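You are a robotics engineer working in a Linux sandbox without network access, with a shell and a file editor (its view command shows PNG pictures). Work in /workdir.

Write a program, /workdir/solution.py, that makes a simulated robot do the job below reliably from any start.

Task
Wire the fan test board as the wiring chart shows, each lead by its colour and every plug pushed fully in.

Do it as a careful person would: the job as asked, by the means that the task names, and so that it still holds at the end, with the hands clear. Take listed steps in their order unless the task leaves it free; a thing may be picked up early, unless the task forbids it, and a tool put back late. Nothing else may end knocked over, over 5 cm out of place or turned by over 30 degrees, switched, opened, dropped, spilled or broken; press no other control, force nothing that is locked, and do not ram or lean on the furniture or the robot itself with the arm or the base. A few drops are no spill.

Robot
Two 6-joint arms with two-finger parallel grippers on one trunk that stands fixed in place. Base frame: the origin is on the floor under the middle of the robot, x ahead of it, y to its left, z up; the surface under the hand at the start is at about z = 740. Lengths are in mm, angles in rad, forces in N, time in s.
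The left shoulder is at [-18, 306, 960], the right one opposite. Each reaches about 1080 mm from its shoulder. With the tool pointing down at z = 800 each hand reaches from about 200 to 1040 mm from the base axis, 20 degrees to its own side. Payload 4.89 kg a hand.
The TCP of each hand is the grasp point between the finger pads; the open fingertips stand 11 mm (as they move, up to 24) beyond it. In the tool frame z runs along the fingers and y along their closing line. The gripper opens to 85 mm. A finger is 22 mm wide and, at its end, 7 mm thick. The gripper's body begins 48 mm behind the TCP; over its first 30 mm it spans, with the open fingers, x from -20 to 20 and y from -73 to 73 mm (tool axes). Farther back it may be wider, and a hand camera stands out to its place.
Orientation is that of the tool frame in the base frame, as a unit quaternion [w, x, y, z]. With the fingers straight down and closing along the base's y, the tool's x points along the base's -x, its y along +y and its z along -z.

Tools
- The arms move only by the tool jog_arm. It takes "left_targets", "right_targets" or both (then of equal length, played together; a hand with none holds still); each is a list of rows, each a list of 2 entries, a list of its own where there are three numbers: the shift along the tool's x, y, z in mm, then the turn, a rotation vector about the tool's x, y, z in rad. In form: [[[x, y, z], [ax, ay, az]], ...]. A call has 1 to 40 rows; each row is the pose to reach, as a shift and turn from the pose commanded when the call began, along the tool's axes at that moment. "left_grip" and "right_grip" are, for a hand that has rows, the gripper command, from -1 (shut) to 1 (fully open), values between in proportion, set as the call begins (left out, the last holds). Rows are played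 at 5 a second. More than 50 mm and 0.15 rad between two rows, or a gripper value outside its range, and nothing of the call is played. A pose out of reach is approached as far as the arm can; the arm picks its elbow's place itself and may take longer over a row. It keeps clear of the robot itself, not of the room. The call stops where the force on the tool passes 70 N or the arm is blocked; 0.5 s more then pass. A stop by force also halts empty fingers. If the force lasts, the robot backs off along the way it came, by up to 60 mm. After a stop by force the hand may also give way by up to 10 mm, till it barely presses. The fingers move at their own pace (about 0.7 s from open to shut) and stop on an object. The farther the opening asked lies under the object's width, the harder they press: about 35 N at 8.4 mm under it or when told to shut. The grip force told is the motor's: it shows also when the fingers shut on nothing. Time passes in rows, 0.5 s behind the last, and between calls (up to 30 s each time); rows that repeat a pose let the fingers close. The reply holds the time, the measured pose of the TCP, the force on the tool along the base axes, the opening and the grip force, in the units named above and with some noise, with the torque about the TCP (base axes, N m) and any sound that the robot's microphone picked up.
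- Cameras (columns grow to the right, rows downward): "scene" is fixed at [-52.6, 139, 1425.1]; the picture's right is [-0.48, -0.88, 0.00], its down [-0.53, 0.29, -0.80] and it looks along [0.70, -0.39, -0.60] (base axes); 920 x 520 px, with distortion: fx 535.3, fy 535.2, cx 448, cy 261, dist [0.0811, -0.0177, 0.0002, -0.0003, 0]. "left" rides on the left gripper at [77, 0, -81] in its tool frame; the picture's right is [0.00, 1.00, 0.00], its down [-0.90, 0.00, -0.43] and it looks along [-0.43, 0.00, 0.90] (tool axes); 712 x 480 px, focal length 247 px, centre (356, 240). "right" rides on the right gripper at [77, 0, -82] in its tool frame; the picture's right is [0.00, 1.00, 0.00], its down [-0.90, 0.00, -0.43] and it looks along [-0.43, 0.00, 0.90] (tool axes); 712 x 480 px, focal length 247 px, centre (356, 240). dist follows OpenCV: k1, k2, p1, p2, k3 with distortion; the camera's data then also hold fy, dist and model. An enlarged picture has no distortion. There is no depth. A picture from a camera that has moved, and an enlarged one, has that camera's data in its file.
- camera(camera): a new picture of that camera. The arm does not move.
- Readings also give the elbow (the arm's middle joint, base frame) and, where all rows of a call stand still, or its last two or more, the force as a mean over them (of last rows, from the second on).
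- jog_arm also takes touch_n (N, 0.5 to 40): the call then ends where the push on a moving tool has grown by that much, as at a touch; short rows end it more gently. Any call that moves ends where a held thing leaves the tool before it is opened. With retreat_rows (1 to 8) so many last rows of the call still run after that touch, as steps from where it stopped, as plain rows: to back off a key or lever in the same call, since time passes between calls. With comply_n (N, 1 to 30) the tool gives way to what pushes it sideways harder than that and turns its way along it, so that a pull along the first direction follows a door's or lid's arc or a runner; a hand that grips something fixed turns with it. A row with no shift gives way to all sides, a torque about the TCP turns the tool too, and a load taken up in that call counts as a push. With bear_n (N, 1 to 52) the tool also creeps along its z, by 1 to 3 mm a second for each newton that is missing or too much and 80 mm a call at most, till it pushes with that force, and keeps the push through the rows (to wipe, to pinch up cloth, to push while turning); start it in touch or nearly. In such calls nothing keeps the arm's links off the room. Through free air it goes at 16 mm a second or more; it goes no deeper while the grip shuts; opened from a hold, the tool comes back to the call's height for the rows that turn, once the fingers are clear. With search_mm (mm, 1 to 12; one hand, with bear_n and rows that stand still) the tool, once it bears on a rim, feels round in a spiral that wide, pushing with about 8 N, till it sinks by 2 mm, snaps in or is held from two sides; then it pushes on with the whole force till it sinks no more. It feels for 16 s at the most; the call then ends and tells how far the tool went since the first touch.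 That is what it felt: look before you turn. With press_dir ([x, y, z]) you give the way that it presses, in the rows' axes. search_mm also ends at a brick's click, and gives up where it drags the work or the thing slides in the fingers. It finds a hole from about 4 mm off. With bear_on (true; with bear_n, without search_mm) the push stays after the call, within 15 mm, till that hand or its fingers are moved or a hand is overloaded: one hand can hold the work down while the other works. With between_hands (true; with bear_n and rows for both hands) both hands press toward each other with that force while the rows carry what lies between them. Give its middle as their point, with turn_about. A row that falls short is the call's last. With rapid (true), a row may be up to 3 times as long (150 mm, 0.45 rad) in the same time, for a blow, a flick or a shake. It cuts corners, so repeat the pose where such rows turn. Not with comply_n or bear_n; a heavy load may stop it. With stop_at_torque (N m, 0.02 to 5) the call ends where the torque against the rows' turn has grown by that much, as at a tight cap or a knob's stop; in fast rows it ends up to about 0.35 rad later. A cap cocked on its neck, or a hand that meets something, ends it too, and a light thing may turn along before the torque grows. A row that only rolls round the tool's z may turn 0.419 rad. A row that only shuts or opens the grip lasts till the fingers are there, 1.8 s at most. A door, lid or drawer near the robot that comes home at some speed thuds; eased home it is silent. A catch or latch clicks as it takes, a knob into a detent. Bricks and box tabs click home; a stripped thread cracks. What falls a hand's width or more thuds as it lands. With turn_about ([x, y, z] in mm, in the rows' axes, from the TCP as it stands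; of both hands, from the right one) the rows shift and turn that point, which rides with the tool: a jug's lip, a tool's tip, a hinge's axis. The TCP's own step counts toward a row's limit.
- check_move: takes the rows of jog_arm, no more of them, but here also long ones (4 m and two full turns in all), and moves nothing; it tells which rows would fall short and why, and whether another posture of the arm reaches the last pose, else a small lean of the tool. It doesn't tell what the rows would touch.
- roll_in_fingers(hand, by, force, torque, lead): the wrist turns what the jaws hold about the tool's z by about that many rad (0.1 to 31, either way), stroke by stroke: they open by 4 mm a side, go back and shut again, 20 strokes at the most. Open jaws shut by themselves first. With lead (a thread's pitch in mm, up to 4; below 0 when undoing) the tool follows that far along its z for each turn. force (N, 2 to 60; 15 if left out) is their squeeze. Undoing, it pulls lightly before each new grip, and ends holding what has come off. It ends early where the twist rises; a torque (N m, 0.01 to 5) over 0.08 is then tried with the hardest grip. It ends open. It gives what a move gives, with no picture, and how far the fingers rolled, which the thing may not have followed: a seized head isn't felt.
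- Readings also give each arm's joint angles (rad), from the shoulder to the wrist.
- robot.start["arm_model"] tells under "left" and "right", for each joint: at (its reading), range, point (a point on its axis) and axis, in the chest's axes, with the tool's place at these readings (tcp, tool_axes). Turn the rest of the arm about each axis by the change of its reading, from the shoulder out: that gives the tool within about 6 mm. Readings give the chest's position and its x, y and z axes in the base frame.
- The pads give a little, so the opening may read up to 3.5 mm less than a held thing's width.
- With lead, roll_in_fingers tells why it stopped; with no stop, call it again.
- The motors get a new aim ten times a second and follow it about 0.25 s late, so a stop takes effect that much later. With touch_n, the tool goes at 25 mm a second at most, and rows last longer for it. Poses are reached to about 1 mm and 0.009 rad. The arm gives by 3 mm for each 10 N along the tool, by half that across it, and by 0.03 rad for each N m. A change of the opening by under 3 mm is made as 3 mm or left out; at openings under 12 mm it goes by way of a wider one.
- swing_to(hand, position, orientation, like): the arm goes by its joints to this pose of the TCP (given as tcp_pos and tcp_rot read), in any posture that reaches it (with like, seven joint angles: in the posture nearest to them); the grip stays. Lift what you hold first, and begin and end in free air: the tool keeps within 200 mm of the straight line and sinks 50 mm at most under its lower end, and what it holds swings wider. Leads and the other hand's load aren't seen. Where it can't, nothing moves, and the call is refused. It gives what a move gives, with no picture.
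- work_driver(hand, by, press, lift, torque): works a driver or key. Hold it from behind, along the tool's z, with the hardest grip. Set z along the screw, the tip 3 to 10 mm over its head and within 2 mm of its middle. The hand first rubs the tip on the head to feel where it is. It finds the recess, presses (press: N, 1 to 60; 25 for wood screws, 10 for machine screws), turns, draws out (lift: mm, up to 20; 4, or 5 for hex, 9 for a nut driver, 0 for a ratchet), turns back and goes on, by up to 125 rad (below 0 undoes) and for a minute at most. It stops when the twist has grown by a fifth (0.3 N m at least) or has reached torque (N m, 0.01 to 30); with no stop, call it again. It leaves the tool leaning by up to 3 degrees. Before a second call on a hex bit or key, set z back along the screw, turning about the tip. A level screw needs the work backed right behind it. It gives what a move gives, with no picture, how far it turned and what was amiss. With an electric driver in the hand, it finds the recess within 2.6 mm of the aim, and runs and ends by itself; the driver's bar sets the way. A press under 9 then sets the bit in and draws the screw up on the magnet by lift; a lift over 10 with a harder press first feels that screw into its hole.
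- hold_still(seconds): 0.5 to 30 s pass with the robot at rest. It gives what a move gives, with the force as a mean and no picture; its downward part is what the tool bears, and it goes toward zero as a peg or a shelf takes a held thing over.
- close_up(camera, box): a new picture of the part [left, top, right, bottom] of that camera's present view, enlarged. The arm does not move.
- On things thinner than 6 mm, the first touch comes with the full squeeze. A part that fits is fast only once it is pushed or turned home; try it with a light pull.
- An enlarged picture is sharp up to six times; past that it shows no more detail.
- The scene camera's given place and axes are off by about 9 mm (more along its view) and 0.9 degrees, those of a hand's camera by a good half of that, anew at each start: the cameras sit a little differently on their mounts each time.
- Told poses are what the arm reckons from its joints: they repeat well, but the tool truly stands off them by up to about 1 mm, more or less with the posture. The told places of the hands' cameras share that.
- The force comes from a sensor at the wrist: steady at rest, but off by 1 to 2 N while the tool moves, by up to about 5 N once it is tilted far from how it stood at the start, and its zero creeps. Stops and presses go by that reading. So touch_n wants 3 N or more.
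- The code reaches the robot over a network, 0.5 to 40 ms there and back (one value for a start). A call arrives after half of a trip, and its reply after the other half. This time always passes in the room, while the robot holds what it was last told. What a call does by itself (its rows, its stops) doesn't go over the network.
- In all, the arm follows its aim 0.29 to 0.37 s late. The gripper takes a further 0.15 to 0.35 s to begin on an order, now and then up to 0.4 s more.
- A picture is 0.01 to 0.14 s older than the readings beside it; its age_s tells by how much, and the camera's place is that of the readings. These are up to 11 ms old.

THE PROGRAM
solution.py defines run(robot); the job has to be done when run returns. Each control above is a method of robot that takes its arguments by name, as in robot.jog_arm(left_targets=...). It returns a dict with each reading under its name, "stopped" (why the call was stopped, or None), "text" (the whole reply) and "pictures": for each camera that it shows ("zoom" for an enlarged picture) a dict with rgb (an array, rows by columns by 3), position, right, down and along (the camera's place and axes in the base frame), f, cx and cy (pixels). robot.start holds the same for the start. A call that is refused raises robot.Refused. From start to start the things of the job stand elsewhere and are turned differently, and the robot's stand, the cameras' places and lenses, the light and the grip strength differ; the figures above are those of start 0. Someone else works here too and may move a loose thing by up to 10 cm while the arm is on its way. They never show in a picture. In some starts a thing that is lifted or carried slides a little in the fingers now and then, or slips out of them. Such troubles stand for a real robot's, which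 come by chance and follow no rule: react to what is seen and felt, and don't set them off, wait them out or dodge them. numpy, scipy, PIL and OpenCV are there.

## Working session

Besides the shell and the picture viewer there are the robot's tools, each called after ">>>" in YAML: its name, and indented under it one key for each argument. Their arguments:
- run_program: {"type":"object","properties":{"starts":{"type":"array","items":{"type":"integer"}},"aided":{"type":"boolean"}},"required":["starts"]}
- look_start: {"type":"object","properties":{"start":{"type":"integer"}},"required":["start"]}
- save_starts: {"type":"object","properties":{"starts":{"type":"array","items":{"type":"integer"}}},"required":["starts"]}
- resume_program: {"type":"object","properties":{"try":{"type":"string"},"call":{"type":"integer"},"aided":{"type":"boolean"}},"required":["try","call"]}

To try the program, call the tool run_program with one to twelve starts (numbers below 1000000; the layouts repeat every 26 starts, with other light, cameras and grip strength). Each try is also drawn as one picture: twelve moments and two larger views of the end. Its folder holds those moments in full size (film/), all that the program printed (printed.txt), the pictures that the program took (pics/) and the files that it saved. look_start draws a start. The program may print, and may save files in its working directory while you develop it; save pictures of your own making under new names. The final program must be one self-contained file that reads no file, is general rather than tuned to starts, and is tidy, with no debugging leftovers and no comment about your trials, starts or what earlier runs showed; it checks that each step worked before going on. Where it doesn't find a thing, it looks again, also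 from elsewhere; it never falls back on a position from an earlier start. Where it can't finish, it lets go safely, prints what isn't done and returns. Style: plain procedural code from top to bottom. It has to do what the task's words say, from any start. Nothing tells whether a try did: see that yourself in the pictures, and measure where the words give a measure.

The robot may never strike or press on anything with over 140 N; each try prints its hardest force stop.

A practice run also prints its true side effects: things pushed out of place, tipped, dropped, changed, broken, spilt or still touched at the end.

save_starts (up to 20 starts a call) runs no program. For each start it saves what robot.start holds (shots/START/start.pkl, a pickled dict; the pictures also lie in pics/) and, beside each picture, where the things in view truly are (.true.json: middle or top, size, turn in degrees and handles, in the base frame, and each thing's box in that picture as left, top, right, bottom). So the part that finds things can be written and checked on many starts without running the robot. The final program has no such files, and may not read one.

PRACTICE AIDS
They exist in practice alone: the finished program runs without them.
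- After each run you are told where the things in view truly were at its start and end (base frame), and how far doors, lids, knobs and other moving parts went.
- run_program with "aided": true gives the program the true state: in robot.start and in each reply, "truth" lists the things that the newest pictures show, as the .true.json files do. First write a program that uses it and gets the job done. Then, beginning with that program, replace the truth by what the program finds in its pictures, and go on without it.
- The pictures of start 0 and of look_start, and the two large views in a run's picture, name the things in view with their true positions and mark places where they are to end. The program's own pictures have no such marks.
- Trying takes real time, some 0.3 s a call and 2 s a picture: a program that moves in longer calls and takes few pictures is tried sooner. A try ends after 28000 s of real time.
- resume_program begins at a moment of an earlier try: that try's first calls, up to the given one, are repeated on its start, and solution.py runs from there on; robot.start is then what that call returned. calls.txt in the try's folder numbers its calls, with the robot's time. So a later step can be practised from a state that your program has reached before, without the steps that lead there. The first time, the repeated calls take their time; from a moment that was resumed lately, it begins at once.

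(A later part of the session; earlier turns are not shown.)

View /workdir/v/m.png

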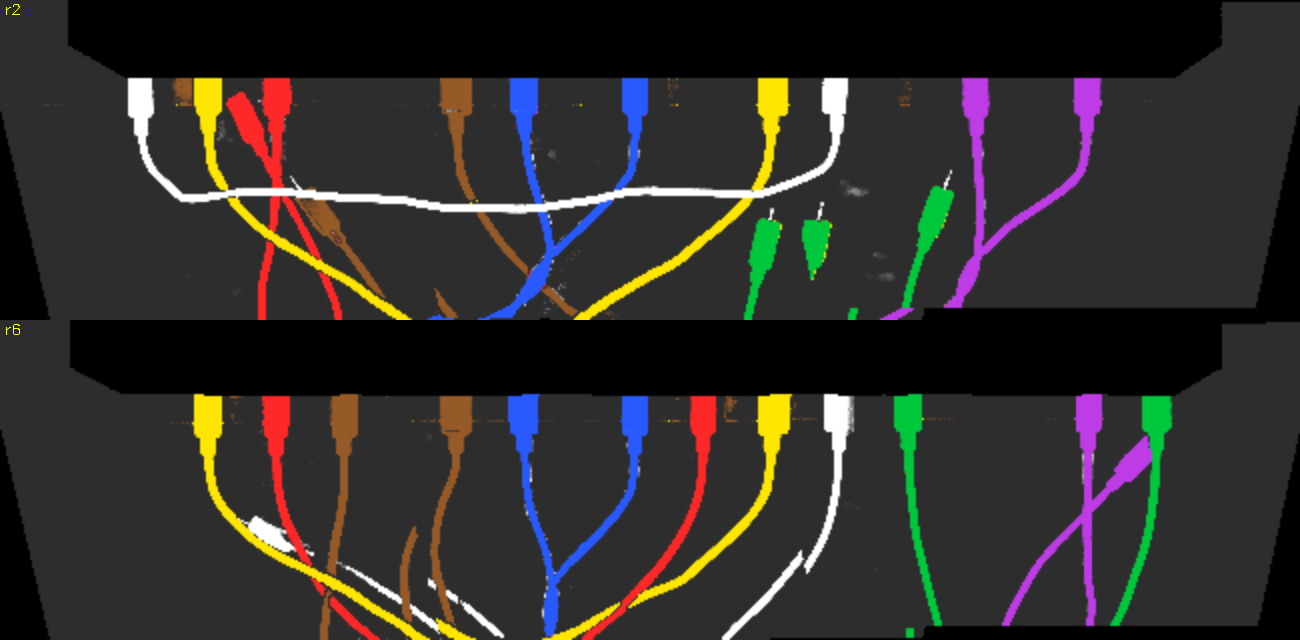

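```bash
cd /workdir && wc -l src/*.py && cat src/a_head.py src/b_arm.py src/c_cam.py
```

```text
  120 src/a_head.py
  228 src/b_arm.py
  246 src/c_cam.py
  218 src/d_see.py
  307 src/e_act.py
  137 src/f_run.py
   56 src/z_dbg.py
 1312 total
"""Wire the fan test board: seven coloured leads, fourteen banana plugs.

Lengths are in mm, angles in rad. Most of the work is done in the board's frame: its origin
lies on the bench under the socket SWITCH 1, u runs along the row of sockets, d into the
boxes and z up. A heading of 0 points at the board.
"""
from itertools import permutations, product
from types import SimpleNamespace

import cv2
import numpy as np
from scipy.optimize import least_squares
from scipy.spatial.transform import Rotation

# The wiring chart, and each socket's place along the row.
CHART = {
    "brown": ("SUPPLY L", "SWITCH IN"),
    "blue": ("SUPPLY N", "MOTOR COM"),
    "white": ("SWITCH 1", "MOTOR LOW"),
    "yellow": ("SWITCH 2", "MOTOR MED"),
    "red": ("SWITCH 3", "MOTOR HIGH"),
    "green": ("MOTOR MAIN", "CAPACITOR B"),
    "purple": ("MOTOR AUX", "CAPACITOR A"),
}
SOCKETS = {
    "SWITCH 1": 0, "SWITCH 2": 34, "SWITCH 3": 68, "SWITCH IN": 102,
    "SUPPLY L": 158, "SUPPLY N": 192,
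    "MOTOR COM": 248, "MOTOR HIGH": 282, "MOTOR MED": 316,
    "MOTOR LOW": 350, "MOTOR MAIN": 384, "MOTOR AUX": 418,
    "CAPACITOR A": 474, "CAPACITOR B": 508,
}
SOCKET_Z = 52.0
ROW = np.array([[u, 0.0, SOCKET_Z] for u in SOCKETS.values()])
BENCH_Z = 740.0
BENCH_U = (-190, 690)
BENCH_D = (-355, 150)
LID_Z = 82.0

# What the arms keep clear of, as boxes (u from, to, d from, to, z from, to).
OBSTACLES = np.array([
    [-24, 530, 0, 85, 0, LID_Z],        # the four housings
    [15, 190, 12, 60, 0, 105],          # knob and button
    [295, 420, 2, 68, 0, 150],          # motor
    [468, 514, 20, 50, 0, 118],         # capacitor
    [0, 505, 125, 330, 0, 130],         # the leaning chart, in three steps
    [0, 505, 160, 330, 0, 260],
    [0, 505, 195, 330, 0, 390],
    [-3000, 3000, 325, 900, -800, 3000],  # wall
    [-900, -195, -340, 120, 0, 60],     # other people's things on the bench
], float)

# A plug, measured along its axis from the middle of its square body.
PLUG_WIDTH = 12.0
BODY_HALF = 14.0
PIN_LENGTH = 14.0
PIN_TIP = BODY_HALF + PIN_LENGTH
SLEEVE_END = -23.0
CORD_LENGTH = 385.0

# Tints are log(red / green) + i log(green / blue), less the bench's; hues are angles round white.
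WHITE_TINT = -0.07 - 0.1j
HUES = {"red": 5, "brown": 38, "yellow": 82, "green": 148, "blue": 226, "purple": 305}

# The hand: how far its nearly shut fingers reach past the TCP, and their size.
FINGER_REACH = 23.8
FINGER_HALF_WIDTH = 11.0
FINGER_THICKNESS = 7.0
FULL_OPENING = 85.0
PICTURE_SIZE = (712, 480)
HANDS = ("right", "left")

# Inner leads are wired first, so that no plug has to go in under a finished lead.
WORK_ORDER = ("brown", "blue", "purple", "green", "red", "yellow", "white")
ROUNDS = 1
OPEN_D = -205.0     # the loops of seated leads end short of this line
CARRY_Z = 88.0      # a carried plug passes over the seated ones
PIN_GAP = 8.0       # between the pin and the board, before the push
ROLLS = (0, 0.15, -0.15, 0.3, -0.3)     # a plug may go in rolled, for the sake of reach
PULL_LIMIT = 9.0    # N; a cord that pulls harder than this is caught on something
PUSH_LIMIT = 46.0   # N


# ---------------------------------------------------------------- geometry

def wrap(angle):
    return (angle + np.pi) % (2 * np.pi) - np.pi


def turn(axis, angle):
    return Rotation.from_euler(axis, angle).as_matrix()


def frame(position, rotation):
    pose = np.eye(4)
    pose[:3, :3], pose[:3, 3] = rotation, position
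    return pose


def apply(pose, points):
    return np.asarray(points, float) @ pose[:3, :3].T + pose[:3, 3]


def shifted(pose, by):
    return frame(pose[:3, 3] + by, pose[:3, :3])


def forward(heading):
    return np.array([-np.sin(heading), np.cos(heading), 0.0])


def attitude(heading, tilt=0.0, roll=0.0):
    """Fingers down, tilted toward the heading and rolled about it; the camera trails behind."""
    down = np.array([[0.0, -1, 0], [-1, 0, 0], [0, 0, -1]])
    return turn("z", heading) @ turn("y", roll) @ turn("x", tilt) @ down


def board_frame(x, y, z, yaw):
    return frame([x, y, z], turn("z", yaw))


# ---------------------------------------------------------------- the arms' reach

def make_arm(start, name):
    model = start["arm_model"][name]
    moving = [k for k, (low, high) in enumerate(model["range"]) if high > low]
    chest = np.array(start["chest position"], float)
    tool = measured_pose(start, name)
    camera = camera_pose(start["pictures"][name])
    return SimpleNamespace(
        name=name, moving=moving,
        rest=np.array(model["at"])[moving],
        limits=np.array(model["range"])[moving],
        pivots=np.array(model["point"])[moving] + chest,
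        axes=np.array(model["axis"])[moving],
        rest_tool=frame(np.array(model["tcp"]) + chest, np.array(model["tool_axes"]).T),
        aim=tool, mount=np.linalg.inv(tool) @ camera, camera_fix=np.eye(4),
        board=None, calibrated=False, parked=False)


def measured_pose(reading, name):
    w, x, y, z = reading[name + "_tcp_rot"]
    return frame(reading[name + "_tcp_pos"], Rotation.from_quat([x, y, z, w]).as_matrix())


def arm_shape(arm, joints):
    """For rows of joint angles: the joints' pivots and axes, the TCP and the tool's axes."""
    rotation = np.tile(np.eye(3), (len(joints), 1, 1))
    offset = np.zeros((len(joints), 3))
    pivots, axes = [], []
    for pivot, axis, angle in zip(arm.pivots, arm.axes, (joints - arm.rest).T):
        pivots.append(rotation @ pivot + offset)
        axes.append(rotation @ axis)
        rotation = rotation @ Rotation.from_rotvec(angle[:, None] * axis).as_matrix()
        offset = pivots[-1] - rotation @ pivot
    tcp = rotation @ arm.rest_tool[:3, 3] + offset
    return np.stack(pivots, 1), np.stack(axes, 1), tcp, rotation @ arm.rest_tool[:3, :3]


def bearing(arm, poses):
    """The direction from the arm's foot to the TCP, and the hand's yaw, in the base frame."""
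    out = poses[..., :2, 3] - arm.pivots[0, :2]
    return np.arctan2(out[..., 1], out[..., 0]), np.arctan2(-poses[..., 1, 0], -poses[..., 0, 0])


def solve_joints(arm, poses):
    """Joint angles for base-frame poses, in the arm's own posture, and which were reached."""
    way, yaw = bearing(arm, poses)
    rest_way, rest_yaw = bearing(arm, arm.rest_tool)
    joints = np.tile(arm.rest, (len(poses), 1))
    joints[:, 0] += (way - rest_way) * arm.axes[0, 2]
    joints[:, 5] += wrap(yaw - rest_yaw - way + rest_way) * np.sign(arm.axes[5, 2])
    for _ in range(25):
        pivots, axes, tcp, rotation = arm_shape(arm, joints)
        twist = Rotation.from_matrix(poses[:, :3, :3] @ rotation.transpose(0, 2, 1)).as_rotvec()
        error = np.hstack([(poses[:, :3, 3] - tcp) / 400, twist])
        if np.abs(error).max() < 5e-4:
            break
        jacobian = np.concatenate([np.cross(axes, tcp[:, None] - pivots) / 400, axes], 2)
        normal = jacobian @ jacobian.transpose(0, 2, 1) + 1e-4 * np.eye(6)
        step = np.linalg.solve(normal, jacobian @ error[..., None])[..., 0]
        joints += step / np.maximum(1, np.abs(step).max(1, keepdims=True) / 0.4)
        joints[:, 2] = np.maximum(joints[:, 2], 0.1)
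    joints[:, 5] = wrap(joints[:, 5])
    inside = (joints > arm.limits[:, 0] + 0.08) & (joints < arm.limits[:, 1] - 0.08)
    return joints, (np.abs(error).max(1) < 2e-3) & inside.all(1)


def hand_spheres(opening=22.0):
    """Spheres (x, y, z, radius) in the tool frame that cover the hand and its camera."""
    pad = opening / 2
    fingers = [[x, side * y, z, r] for side in (-1, 1) for x, y, z, r in (
        (-7.5, pad + 3.5, 20, 3.5), (7.5, pad + 3.5, 20, 3.5), (-7.5, pad + 3.5, 5, 3.5),
        (0, pad + 7, 5, 7), (0, pad + 7, -8, 9), (-8, pad + 12, -24, 11), (8, pad + 12, -24, 11),
        (0, pad + 28, -40, 17), (0, 50, -62, 20), (0, 20, -62, 20))]
    body = [[0, 0, -105, 40], [0, 0, -150, 40], [0, 0, -195, 42], [0, 0, -242, 58],
            [55, 0, -115, 15], [86, 0, -98, 27]]
    return np.array(fingers + body, float)


def clearance(centres, radii, boxes):
    """The least gap between spheres (..., n, 3) and boxes."""
    centres = centres[..., None, :]
    outside = np.maximum(np.maximum(boxes[:, 0::2] - centres, centres - boxes[:, 1::2]), 0)
    return (np.linalg.norm(outside, axis=-1).min(-1) - radii).min(-1)


def strain(arm, poses, boxes=OBSTACLES):
    """How awkward each board-frame pose is for this arm: inf if out of reach or not clear."""
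    poses = np.array(poses)
    joints, reached = solve_joints(arm, arm.board @ poses)
    pivots = apply(np.linalg.inv(arm.board), arm_shape(arm, joints)[0])
    links = [pivots[:, k] + part * (pivots[:, k + 1] - pivots[:, k])
             for k in (2, 3, 4) for part in (0.3, 0.6, 0.85, 1)]
    spheres = hand_spheres()
    centres = spheres[:, :3] @ poses[:, :3, :3].transpose(0, 2, 1) + poses[:, None, :3, 3]
    links = np.stack(links, 1)
    over_bench = (centres[..., 2] - spheres[:, 3])[:, spheres[:, 2] < -30].min(1)
    clear = ((clearance(links, 60.0, boxes) > 10) & (links[..., 2].min(1) > 80)
             & (clearance(centres, spheres[:, 3], boxes) > 1.5) & (over_bench > 16))
    elbow = joints[:, 2]
    wrist_out = np.linalg.norm((pivots[:, 5] - pivots[:, 0])[:, :2], axis=1)
    cost = 2 * np.maximum(0.7 - elbow, 0) + np.maximum(380 - wrist_out, 0) / 100
    return np.where(reached & clear & (elbow > 0.3) & (wrist_out > 240), cost, np.inf)


# ---------------------------------------------------------------- moving

def tool_pose(job, arm):
    """Where the hand is, in the board's frame."""
    return np.linalg.inv(arm.board) @ measured_pose(job.reading, arm.name)


def tool_force(job, arm):
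    return arm.board[:3, :3].T @ job.reading[arm.name + "_contact_force"]


def opening_of(job, arm):
    return job.reading[arm.name + "_opening"]


def line(arm, start, end, step):
    """Base-frame poses from start to end, turning the way round that the wrist allows."""
    (way0, yaw0), (way1, yaw1) = bearing(arm, start), bearing(arm, end)
    spin = wrap(yaw1 - yaw0)
    if abs(spin) > 0.5:
        spin = wrap(yaw1 - way1) - wrap(yaw0 - way0) + wrap(way1 - way0)
    lean = Rotation.from_matrix(start[:3, :3].T @ turn("z", -spin) @ end[:3, :3]).as_rotvec()
    shift = end[:3, 3] - start[:3, 3]
    count = int(max(np.linalg.norm(shift) / step, (abs(spin) + np.linalg.norm(lean)) / 0.14)) + 1
    return [frame(start[:3, 3] + part * shift,
                  turn("z", part * spin) @ start[:3, :3]
                  @ Rotation.from_rotvec(part * lean).as_matrix())
            for part in np.arange(1, count + 1) / count]


def rows_from(start, poses):
    steps = [np.linalg.inv(start) @ pose for pose in poses]
    return [[s[:3, 3].tolist(), Rotation.from_matrix(s[:3, :3]).as_rotvec().tolist()]
            for s in steps]


def path(arm, targets, step):
    poses = [arm.aim]
    for target in targets:
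        poses += line(arm, poses[-1], arm.board @ target, step)
    return poses[1:]


def move(job, arm, *targets, step=45.0, opening=None, settle=0, **options):
    """Take the hand through board-frame poses. Returns whether it went all the way."""
    poses = path(arm, targets, step) or [arm.aim]
    poses += [poses[-1]] * settle
    if opening is not None:
        options[arm.name + "_grip"] = 2 * opening / FULL_OPENING - 1
    arm.parked = False
    while poses:
        rows = rows_from(arm.aim, poses[:40])
        count = next((k for k, row in enumerate(rows) if np.linalg.norm(row[1]) > 2.8), len(rows))
        job.reading = job.robot.jog_arm(**{arm.name + "_targets": rows[:count]}, **options)
        job.snapped |= "snap" in job.reading["text"]
        here = measured_pose(job.reading, arm.name)
        if job.reading["stopped"] or "out of reach" in job.reading["text"]:
            arm.aim = here
            return False
        arm.aim, poses = poses[count - 1], poses[count:]
    off = np.linalg.inv(arm.aim) @ here
    unloaded = np.linalg.norm(tool_force(job, arm)) < 4.5
    if unloaded and (np.linalg.norm(off[:3, 3]) > 1.2 or np.abs(off[:3, :3] - np.eye(3)).max() > 0.01):
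        arm.aim = here
    return True


def option(cost, poses, **details):
    """A way of doing something: what it costs and the poses that the hand must take."""
    return SimpleNamespace(cost=cost, poses=poses, **details)


def feasible(job, arm, options):
    """The options that this arm can carry out, easiest first."""
    if not options:
        return []
    poses = np.concatenate([choice.poses for choice in options])
    strains = np.concatenate([strain(arm, poses[k:k + 500], in_the_way(job))
                              for k in range(0, len(poses), 500)])
    starts = np.cumsum([0] + [len(choice.poses) for choice in options[:-1]])
    costs = np.maximum.reduceat(strains, starts) + [choice.cost for choice in options]
    return [SimpleNamespace(**{**vars(options[k]), "cost": costs[k], "arm": arm})
            for k in np.argsort(costs, kind="stable") if np.isfinite(costs[k])]


def easiest(job, options):
    """The easiest option for either arm; changing arms counts against it."""
    found = [choice for arm in job.arms for choice in feasible(job, arm, options)[:1]]
    return min(found, key=lambda choice: choice.cost + 0.8 * (choice.arm is not job.arm), default=None)


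def confirmed(job, arm, options):
    """The first of these options whose poses the robot too says that it can reach."""
    for choice in options[:12]:
        rows = rows_from(arm.aim, arm.board @ choice.poses)
        if "every row is in reach" in job.robot.check_move(**{arm.name + "_targets": rows})["text"]:
            return choice
    return None


def park(job, arm):
    """Lift the hand out of the other arm's way, to the spot by its shoulder farthest from the wall."""
    if arm.parked:
        return
    to_board = np.linalg.inv(arm.board)
    foot = arm.pivots[0]
    spots = [to_board @ frame([foot[0] + 280, foot[1] * part, foot[2] + 440], attitude(-np.pi / 2))
             for part in (1.0, 0.85, 0.7)]
    spot = next((s for s in spots if s[1, 3] < 170), spots[-1])
    move(job, arm, shifted(to_board @ arm.aim, [0, 0, 120]), spot)
    arm.parked = True


def take_over(job, arm):
    """Make this the working arm: the other one is parked and this one's camera is measured."""
    for other in job.arms:
        if other is not arm:
            park(job, other)
    job.arm = arm
    if not arm.calibrated:
        calibrate(job, arm)


# ---------------------------------------------------------------- pictures

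def camera_pose(picture):
    return frame(picture["position"],
                 np.column_stack([picture["right"], picture["down"], picture["along"]]))


def as_view(picture, pose):
    """A picture with its camera's pose in the frame that it will be asked about."""
    return SimpleNamespace(
        rgb=picture["rgb"], told=camera_pose(picture), pose=pose, f=picture["f"],
        centre=np.array([picture["cx"], picture["cy"]]) - 0.5, dist=picture.get("dist"))


def project(view, points):
    local = apply(np.linalg.inv(view.pose), points)
    flat = local[..., :2] / np.maximum(local[..., 2:], 1.0)
    if view.dist is not None:
        r2 = np.minimum((flat ** 2).sum(-1, keepdims=True), 2.0)
        flat = flat * (1 + view.dist[0] * r2 + view.dist[1] * r2 ** 2)
    return view.centre + view.f * flat


def on_plane(view, pixels, axis, level):
    """Where the pixels' rays meet the plane at which this coordinate has this level."""
    flat = (np.asarray(pixels, float) - view.centre) / view.f
    rays = np.concatenate([flat, np.ones_like(flat[..., :1])], -1) @ view.pose[:3, :3].T
    eye = view.pose[:3, 3]
    return eye + rays * (level - eye[axis]) / rays[..., axis:axis + 1]


def sample(view, points):
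    """The picture's colours at a two-dimensional array of points, and which are in the picture."""
    pixels = project(view, points).astype(np.float32)
    height, width = view.rgb.shape[:2]
    seen = ((pixels >= 0) & (pixels <= [width - 1, height - 1])).all(-1)
    colours = cv2.remap(view.rgb, pixels, None, cv2.INTER_LINEAR, borderMode=cv2.BORDER_REPLICATE)
    return colours.astype(np.float32), seen


def look(job, arm, points=None):
    """A picture from this hand, enlarged to just hold the given board-frame points."""
    to_board = np.linalg.inv(arm.board)
    if points is None:
        picture = job.robot.camera(camera=arm.name)["pictures"][arm.name]
    else:
        whole = as_view(job.robot.start["pictures"][arm.name],
                        tool_pose(job, arm) @ arm.mount @ arm.camera_fix)
        size = np.array(PICTURE_SIZE)
        pixels = np.clip(project(whole, points), 0, size)
        low, high = pixels.min(0), pixels.max(0)
        extent = size * np.clip(((high - low) / size).max(), 1 / 6, 1)
        corner = np.clip((low + high - extent) / 2, 0, size - extent)
        box = [int(round(v)) for v in (*corner, *(corner + extent))]
        picture = job.robot.close_up(camera=arm.name, box=box)["pictures"]["zoom"]
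    return as_view(picture, to_board @ camera_pose(picture) @ arm.camera_fix)


def peaks(score, least, apart):
    """Row, column (to a fraction of a pixel) and value of each local maximum, best first."""
    top = (score == cv2.dilate(score, np.ones((apart, apart), np.uint8))) & (score > least)
    found = []
    for i, j in np.argwhere(top[1:-1, 1:-1]) + 1:
        fine = [(a - c) / (2 * min(a - 2 * b + c, -1e-9))
                for a, b, c in (score[i - 1:i + 2, j], score[i, j - 1:j + 2])]
        found.append((i + fine[0], j + fine[1], score[i, j]))
    return sorted(found, key=lambda peak: -peak[2])


# ---------------------------------------------------------------- finding the board

def board_marks():
    """Points on the board, and how light each looks: 1 white, 0 grey, -1 black."""
    marks = [(u, d, LID_Z, 1) for u in (-12, 8, 95, 115) for d in (10, 24)]
    marks += [(u, 10, LID_Z, 1) for u in (460, 475, 490, 505, 522)]
    marks += [(u, d, LID_Z, 0) for u in (145, 205) for d in (10, 35, 60)]
    marks += [(u, d, LID_Z, -0.7) for u in (235, 255, 275, 410, 432) for d in (6, 16)]
    marks += [(u, 35, LID_Z + 9, -1) for u in (45, 51, 57)]
    marks += [(u, 35, LID_Z + 17, -1) for u in (485, 491, 497)]
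    marks += [(u, -25, 0, 0) for u in (-10, 50, 110, 240, 330, 420, 490)]
    return np.array(marks, float)


def board_guesses(pictures):
    """Likely poses of the board, best first: its pattern of lids round the red button."""
    marks = board_marks()
    expected = marks[:, 3] - marks[:, 3].mean()
    button = np.array([175.0, 35.0, LID_Z + 4])
    yaws = np.radians(np.arange(0, 360, 1.0))
    around = np.einsum("yij,mj->ymi", turn("z", yaws), marks[:, :3] - button)
    guesses = []
    for picture in pictures:
        view = as_view(picture, camera_pose(picture))
        x, y = np.meshgrid(np.arange(0, 1400, 3.0), np.arange(-900, 900, 3.0))
        level = np.stack([x, y, np.full_like(x, BENCH_Z + button[2])], -1)
        rgb, seen = sample(view, level)
        red = seen * np.clip((rgb[..., 0] - rgb[..., 1:].max(-1)) / (rgb[..., 0] + 30) - 0.2, 0, 0.2) * 5
        red = red.astype(np.float32)
        spot = cv2.GaussianBlur(red, (0, 0), 2) - 2 * cv2.blur(red, (23, 23))
        for i, j, redness in peaks(spot, 0.2, 9)[:25]:
            centre = level[int(round(i)), int(round(j))]
            rgb, seen = sample(view, centre + around)
            light = np.log(rgb.mean(-1) + 25)
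            light = np.where(seen, light - light.mean(1, keepdims=True), 0)
            match = light @ expected / np.linalg.norm(expected) / np.sqrt((light ** 2).sum(1) + 0.5)
            k = match.argmax()
            origin = centre - turn("z", yaws[k]) @ button
            guesses.append((match[k] + 0.3 * redness, board_frame(*origin, yaws[k])))
    support = [score + 0.3 * sum(other for other, near in guesses if other > 0.7 and near is not pose
                                 and np.abs(apply(near, ROW) - apply(pose, ROW)).max() < 50)
               for score, pose in guesses]
    return [guesses[k][1] for k in np.argsort(support)[::-1] if support[k] > 0.7]


def find_rings(view, u_from, u_to, z_range, least=0.8):
    """Pixels of the sockets' brass rings in this part of the board's face."""
    scale = 3
    u, z = np.meshgrid(np.arange(u_from - 10, u_to + 10, 1 / scale),
                       np.arange(SOCKET_Z - z_range - 10, SOCKET_Z + z_range + 10, 1 / scale))
    rgb, seen = sample(view, np.stack([u, np.zeros_like(u), z], -1))
    brass = (rgb[..., :2].mean(-1) - rgb[..., 2]) / (rgb.mean(-1) + 20)
    radius = np.hypot(*np.mgrid[-10 * scale:10 * scale + 1, -10 * scale:10 * scale + 1]) / scale
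    ring = cv2.GaussianBlur(((radius > 2.5) & (radius < 7)).astype(np.float32), (0, 0), 1.5)
    score = cv2.matchTemplate(brass, ring, cv2.TM_CCOEFF_NORMED)
    whole = cv2.erode(seen.astype(np.uint8), np.ones((16 * scale, 16 * scale), np.uint8))
    score *= whole[10 * scale:-10 * scale, 10 * scale:-10 * scale]
    centres = [[u_from + j / scale, 0, SOCKET_Z - z_range + i / scale]
               for i, j, _ in peaks(score, least, 12 * scale)]
    return project(view, np.reshape(centres, (-1, 3)))


def match_row(points):
    """The shift and turn that lays the row of sockets on these points, or None if unclear."""
    flat = points[:, 0] + 1j * points[:, 1]
    fits = []
    for a in flat:
        for b in flat[flat.real > a.real + 100]:
            for first in ROW[:, 0]:
                for last in ROW[np.abs((ROW[:, 0] - first) / abs(b - a) - 1) < 0.07, 0]:
                    along = (b - a) / (last - first)
                    origin = a - first * along
                    miss = np.abs(origin + along * ROW[:, :1] - flat).min(1)
                    fits.append((np.maximum(1 - (miss / 6) ** 2, 0).sum(), origin, along))
    if not fits:
        return None
    score, origin, along = max(fits, key=lambda fit: fit[0])
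    rival = max([fit[0] for fit in fits if abs(fit[1] - origin) > 20], default=0)
    if score < 6 or score < rival + 0.8:
        return None
    yaw = np.angle(along)
    origin += 254 * (along - np.exp(1j * yaw))
    return board_frame(origin.real, origin.imag, 0, yaw)


def viewpoint(target, distance, heading, tilt):
    """The pose from which the hand's camera has the target just above the fingertips."""
    rotation = attitude(heading, tilt)
    return frame(np.array(target, float) - rotation @ (
        np.array([77, 0, -81]) + distance * np.array([-0.4, 0, 0.917])), rotation)


def sight_row(job, arm):
    """Look at the row from well above the bench and move the board's frame onto it."""
    for distance, heading in ((330, 0), (330, 0.3), (330, -0.3), (400, 0)):
        poses = [viewpoint([u, 0, SOCKET_Z], distance, heading, 0.35) for u in (254, 320, 190, 390, 460)]
        costs = strain(arm, poses) + 0.1 * np.arange(len(poses))
        if np.isinf(costs.min()):
            continue
        lifted = shifted(np.linalg.inv(arm.board) @ arm.aim, [0, 0, 40])
        move(job, arm, lifted, poses[costs.argmin()], opening=22, settle=1)
        view = look(job, arm, [[-60, 0, SOCKET_Z], [570, 0, SOCKET_Z]])
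        correction = match_row(on_plane(view, find_rings(view, -80, 590, 50, 0.65), 2, SOCKET_Z))
        if correction is not None:
            arm.board = arm.board @ correction
            return True
    return False


def find_board(job):
    """Set the board's frame for both arms. Returns whether the board was found."""
    pictures = list(job.robot.start["pictures"].values())
    for _ in range(3):
        for guess in board_guesses(pictures)[:2]:
            for arm in job.arms:
                arm.board = guess
            middle = [viewpoint([u, 0, SOCKET_Z], 330, 0, 0.35) for u in (100, 254)]
            arm = min(job.arms, key=lambda a: np.minimum(strain(a, middle), 9).sum())
            for other in job.arms:
                if other is not arm:
                    park(job, other)
            if sight_row(job, arm):
                for other in job.arms:
                    other.board = arm.board
                take_over(job, arm)
                return True
        for arm in job.arms:
            arm.board = np.eye(4)
            move(job, arm, shifted(arm.aim, [0, 0, 60]))
        pictures = [job.robot.camera(camera=name)["pictures"][name] for name in ("scene", *HANDS)]
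    return False


def fit_camera(arm, sightings):
    """Fit the camera's true place on its hand, and the board's, to the rings that were seen."""
    board = arm.board

    def unpack(v):
        return (frame(v[:3], Rotation.from_rotvec(v[3:6] / 100).as_matrix()),
                board @ board_frame(*v[6:9], v[9] / 100))

    def misses(v):
        fix, placed = unpack(v)
        terms = [v[:3] / 6, v[3:6] / 0.8, [(placed[2, 3] - BENCH_Z) / 1.0]]
        for view, sockets, pixels in sightings:
            view.pose = np.linalg.inv(placed) @ view.told @ fix
            depth = apply(np.linalg.inv(view.pose), sockets)[:, 2:]
            terms.append(((project(view, sockets) - pixels) * depth / view.f / 0.6).ravel())
        return np.concatenate(terms)

    start = np.r_[arm.camera_fix[:3, 3],
                  Rotation.from_matrix(arm.camera_fix[:3, :3]).as_rotvec() * 100, np.zeros(4)]
    arm.camera_fix, arm.board = unpack(least_squares(misses, start, loss="soft_l1", f_scale=2).x)


def calibrate(job, arm):
    """See the sockets from several sides, to learn how the camera sits on this hand."""
    sightings = []
    for distance, heading, tilt in ((300, 0, 0.3), (240, 0.7, 0.35), (210, 0, 0.7),
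                                    (240, -0.7, 0.35), (215, 0, 0.05)):
        places = np.arange(90, 500, 40)
        poses = [viewpoint([u, 0, SOCKET_Z], distance, heading, tilt) for u in places]
        costs = strain(arm, poses) + np.abs(places - 290) / 500
        if np.isinf(costs.min()):
            continue
        u = places[costs.argmin()]
        move(job, arm, poses[costs.argmin()], opening=22, settle=1)
        view = look(job, arm, [[u - 150, 0, SOCKET_Z], [u + 150, 0, SOCKET_Z]])
        pixels = find_rings(view, -20, 530, 14)
        gaps = np.linalg.norm(on_plane(view, pixels, 1, 0)[:, None] - ROW, axis=-1)
        good = gaps.min(1, initial=99) < 14
        if good.sum() >= 3:
            sightings.append((view, ROW[gaps[good].argmin(1)], pixels[good]))
            fit_camera(arm, sightings)
    arm.calibrated = len(sightings) >= 3
```

```bash
cd /workdir && cat src/d_see.py
```

```text
# ---------------------------------------------------------------- seeing the leads

def over_bench(layer, usable):
    """How far each value of a layer lies above the bench's value round about."""
    middle = np.median(layer[usable])
    levels = np.clip((layer - middle) * 100 + 128.5, 0, 255)
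    blanks = 255 * (np.indices(layer.shape).sum(0) % 2)
    around = cv2.medianBlur(np.where(usable, levels, blanks).astype(np.uint8), 45)
    return layer - middle - (around - 128.0) / 100


def colour_masks(rgb, usable):
    """How surely each pixel shows each lead's colour, judged against the bench's own colour."""
    def above(value, level, span):
        return np.clip((value - level) / span + 0.5, 0, 1)

    cast = np.median(rgb[usable] / (rgb[usable].mean(-1, keepdims=True) + 1), axis=0)
    light = np.log(rgb / cast + 10)
    bright = above(over_bench(light.mean(-1), usable), 0.13, 0.08)
    tint = (over_bench(light[..., 0] - light[..., 1], usable)
            + 1j * over_bench(light[..., 1] - light[..., 2], usable))
    from_white = tint - WHITE_TINT
    nearest = np.abs(wrap(np.angle(from_white)[..., None] - np.radians(list(HUES.values())))).argmin(-1)
    vivid = np.minimum(np.abs(tint), np.abs(from_white))
    masks = {name: (nearest == k) * above(vivid, 0.25 - 0.13 * bright * (name != "blue"), 0.1)
             for k, name in enumerate(HUES)}
    fringe = cv2.dilate(np.maximum(masks["red"], masks["yellow"]), np.ones((3, 3)))
    masks["brown"] = (nearest <= 1) * above(tint.real, 0.11, 0.06) * (1 - fringe)
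    masks["white"] = bright * above(-tint.imag, 0.04, 0.04) * (1 - np.max(list(masks.values()), 0))
    return {name: (mask * usable).astype(np.float32) for name, mask in masks.items()}


def box_corners(box):
    return np.array([[u, d, z] for u in box[:2] for d in box[2:4] for z in box[4:]], float)


def plug_box(socket):
    """The room that a plug takes up in this socket."""
    u = SOCKETS[socket]
    return [u - 6, u + 6, SLEEVE_END - BODY_HALF, 0, SOCKET_Z - 6, SOCKET_Z + 6]


def hidden(view, tool, boxes, points):
    """Which of these points lie behind the hand or one of the boxes in the picture."""
    cover = np.zeros(view.rgb.shape[:2], np.uint8)
    to_camera = np.linalg.inv(view.pose)
    for box in boxes:
        corners = box_corners(box)
        if apply(to_camera, corners)[:, 2].min() > 20 and box[0] > BENCH_U[0]:
            cv2.fillConvexPoly(cover, cv2.convexHull(project(view, corners).astype(np.int32)), 1)
    for *centre, radius in hand_spheres()[:-6]:
        centre = apply(tool, centre)
        size = 1.4 * radius * view.f / apply(to_camera, centre)[2]
        cv2.circle(cover, project(view, centre).astype(int).tolist(), int(size), 1, -1)
    return cv2.remap(cover, project(view, points).astype(np.float32), None, cv2.INTER_NEAREST) > 0


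def empty_map(u_range, d_range, z):
    """A chart of what lies at this height, one pixel to the mm: rows along d, columns along u."""
    u, d = np.meshgrid(np.arange(*u_range, dtype=float), np.arange(*d_range, dtype=float))
    return SimpleNamespace(
        points=np.stack([u, d, np.full_like(u, z)], -1), corner=np.array([u[0, 0], d[0, 0]]),
        masks={name: np.zeros(u.shape, np.float32) for name in CHART},
        known=np.zeros(u.shape, bool), slant=np.zeros((*u.shape, 2)))


def paint(plan, view, tool, boxes):
    """Enter a picture into a map."""
    rgb, seen = sample(view, plan.points)
    usable = seen & ~hidden(view, tool, boxes, plan.points)
    if usable.sum() < 2000:
        return
    for name, mask in colour_masks(rgb, usable).items():
        plan.masks[name][usable] = mask[usable]
    rays = plan.points[usable] - view.pose[:3, 3]
    plan.slant[usable] = rays[:, :2] / rays[:, 2:]
    plan.known |= usable


def read_map(plan, layer, points):
    """A layer's values at board-frame points of any shape."""
    pixels = (np.asarray(points)[..., :2] - plan.corner).astype(np.float32)
    rows = pixels.reshape(-1, pixels.shape[-2], 2)
    return cv2.remap(layer.astype(np.float32), rows, None, cv2.INTER_LINEAR).reshape(pixels.shape[:-1])


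def slant_at(plan, at):
    """How far a point seems to shift in the map for each mm that it lies lower."""
    return np.array([read_map(plan, plan.slant[..., k], [at])[0] for k in (0, 1)])


def any_lead(plan):
    return np.max(list(plan.masks.values()), 0)


def outside_plug(offsets, heading, slant, levels=(-1, -0.5, 0, 0.5, 1)):
    """How far these offsets from a plug's middle lie outside its outline, seen at this slant."""
    ahead = forward(heading)[:2]
    gaps = []
    for middle, half_length, half_width in ((0, BODY_HALF, 6.0), (-18.5, 4.5, 3.5), (-27, 4, 2.0)):
        for level in levels:
            local = offsets + level * half_width * slant
            gaps.append(np.maximum(np.abs(local @ ahead - middle) - half_length,
                                   np.abs(local @ [ahead[1], -ahead[0]]) - half_width))
    return np.min(gaps, 0)


def fit_plug(plan, colour, near, headings, reach, front=np.inf):
    """The pose of a plug's outline that agrees best with the map, close to a place.

    Other leads may lie across it and count for nothing, as do a white plug's shaded sides.
    """
    evidence = plan.masks[colour] - (1 - any_lead(plan)) * plan.known
    size = 36
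    offsets = np.stack(np.meshgrid(*[np.arange(-size, size + 1.0)] * 2), -1)
    window = np.stack(np.meshgrid(*[np.arange(-size - reach, size + reach + 1.0)] * 2), -1)
    patch = read_map(plan, evidence, near + window)
    slant = slant_at(plan, near)
    fits = []
    for heading in headings:
        gap = outside_plug(offsets, heading, slant)
        on_top = outside_plug(offsets, heading, slant, [1]) < 0
        along = offsets @ forward(heading)[:2]
        weights = np.clip(-gap, -1, 1) * (gap < 4) * np.where(along < -15, 1.5, 1)
        weights *= (along > -31) & (along < front)
        weights *= on_top | (gap > 0) | (colour != "white")
        score = cv2.matchTemplate(patch, (weights / np.abs(weights).sum()).astype(np.float32),
                                  cv2.TM_CCORR)
        for i, j, value in peaks(score, 0.1, 3)[:1]:
            fits.append(SimpleNamespace(at=near + [j - reach, i - reach], heading=wrap(heading),
                                        slant=slant, score=value))
    return max(fits, key=lambda fit: fit.score, default=None)


def trace_cord(plan, colour, plug):
    """Places along the cord, 5 mm apart from the plug's sleeve on, with the heading to the plug."""
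    at, heading = plug.at + SLEEVE_END * forward(plug.heading)[:2], plug.heading
    bends = np.linspace(-0.6, 0.6, 13)
    cord, lost = [], 0
    while len(cord) < CORD_LENGTH / 5 - 10 and lost < 4:
        ways = np.array([-forward(heading + bend)[:2] for bend in bends])
        support = read_map(plan, plan.masks[colour], at + ways[:, None] * [[3], [5], [7], [10]]).mean(1)
        best = (np.convolve(support, [0.25, 0.5, 0.25], "same") - 0.2 * np.abs(bends)).argmax()
        at, heading = at + 5 * ways[best], heading + bends[best]
        lost = 0 if support[best] > 0.3 else lost + 1
        cord.append((at, heading))
    return cord[:len(cord) - lost]


def find_plugs(plan, colour):
    """The plugs of this colour that lie in a map with their cord behind them, clearest first."""
    fits = []
    for i, j, _ in peaks(cv2.GaussianBlur(plan.masks[colour], (0, 0), 5.5), 0.45, 13)[:8]:
        rough = fit_plug(plan, colour, plan.corner + [j, i], np.radians(np.arange(0, 360, 10)), 9)
        for flip in (0, np.pi) if rough else ():
            fit = fit_plug(plan, colour, rough.at, rough.heading + flip + np.radians(np.arange(-8, 9)), 5)
            if fit and fit.score > 0.63 and len(trace_cord(plan, colour, fit)) >= 5:
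                fits.append(fit)
                break
    plugs = []
    for fit in sorted(fits, key=lambda fit: -fit.score):
        if all(np.linalg.norm(fit.at - plug.at) > 10 for plug in plugs):
            plugs.append(fit)
    return plugs


def plug_stands_out(plan, colour, socket):
    """How far a plug of this colour stands out of the socket, by its rear end. None if there is none."""
    fit = fit_plug(plan, colour, np.array([SOCKETS[socket], -BODY_HALF - 5]), [0.0], 11, front=-2)
    if fit is None or fit.score < 0.5 or abs(fit.at[0] - SOCKETS[socket]) > 4:
        return None
    return -BODY_HALF - fit.at[1]


def in_the_way(job):
    """The board's parts and the seated plugs, as boxes."""
    return np.array([*OBSTACLES, *map(plug_box, job.seated)], float)


def overlook(job, arm, target, height, headings=(0, 0.8, -0.8, 1.5, -1.5), tilts=(0, -0.3, 0.3)):
    """Bring the camera to this height, as nearly over the target as the arm allows."""
    steps = (0, 40, -40, 90, -90, 150, -150, 230, -230)
    options = []
    for heading, tilt in product(headings, tilts):
        rotation = attitude(heading, tilt)
        for du, dd in product(steps, steps):
            eye = np.array([target[0] + du, target[1] + dd, height])
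            x, y, z = (rotation @ arm.mount[:3, :3]).T @ (target - eye)
            if abs(x) < 0.8 * z and -0.65 * z < y < -0.1 * z:
                pose = frame(eye - rotation @ arm.mount[:3, 3], rotation)
                options.append(option(np.hypot(du, dd) / 100 + 0.4 * abs(heading) + abs(tilt), [pose]))
    choice = confirmed(job, arm, feasible(job, arm, options))
    if choice:
        rise = max(140 - tool_pose(job, arm)[2, 3], 0)
        move(job, arm, shifted(tool_pose(job, arm), [0, 0, rise]), *choice.poses, opening=22, settle=1)


def scan(job, arm, plan, u_range, d_range, boxes):
    """Take an enlarged picture of this part of a map and enter it."""
    corners = [[u, d, plan.points[0, 0, 2]] for u in u_range for d in d_range]
    paint(plan, look(job, arm, corners), tool_pose(job, arm), boxes)


def survey(job):
    """Map the whole bench afresh from high above."""
    overlook(job, job.arm, np.array([250, -235, 0.0]), 400, [0], [0])
    job.bench = empty_map(BENCH_U, BENCH_D, PLUG_WIDTH / 2)
    for half in ((BENCH_U[0], 270), (230, BENCH_U[1])):
        scan(job, job.arm, job.bench, half, (BENCH_D[0], 70), in_the_way(job))


def look_closer(job, at, reach=95):
    """Map a part of the bench again from right above it."""
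    overlook(job, job.arm, np.array([*at, 0.0]), 270)
    scan(job, job.arm, job.bench, (at[0] - reach, at[0] + reach), (at[1] - reach, at[1] + reach),
         in_the_way(job))
```

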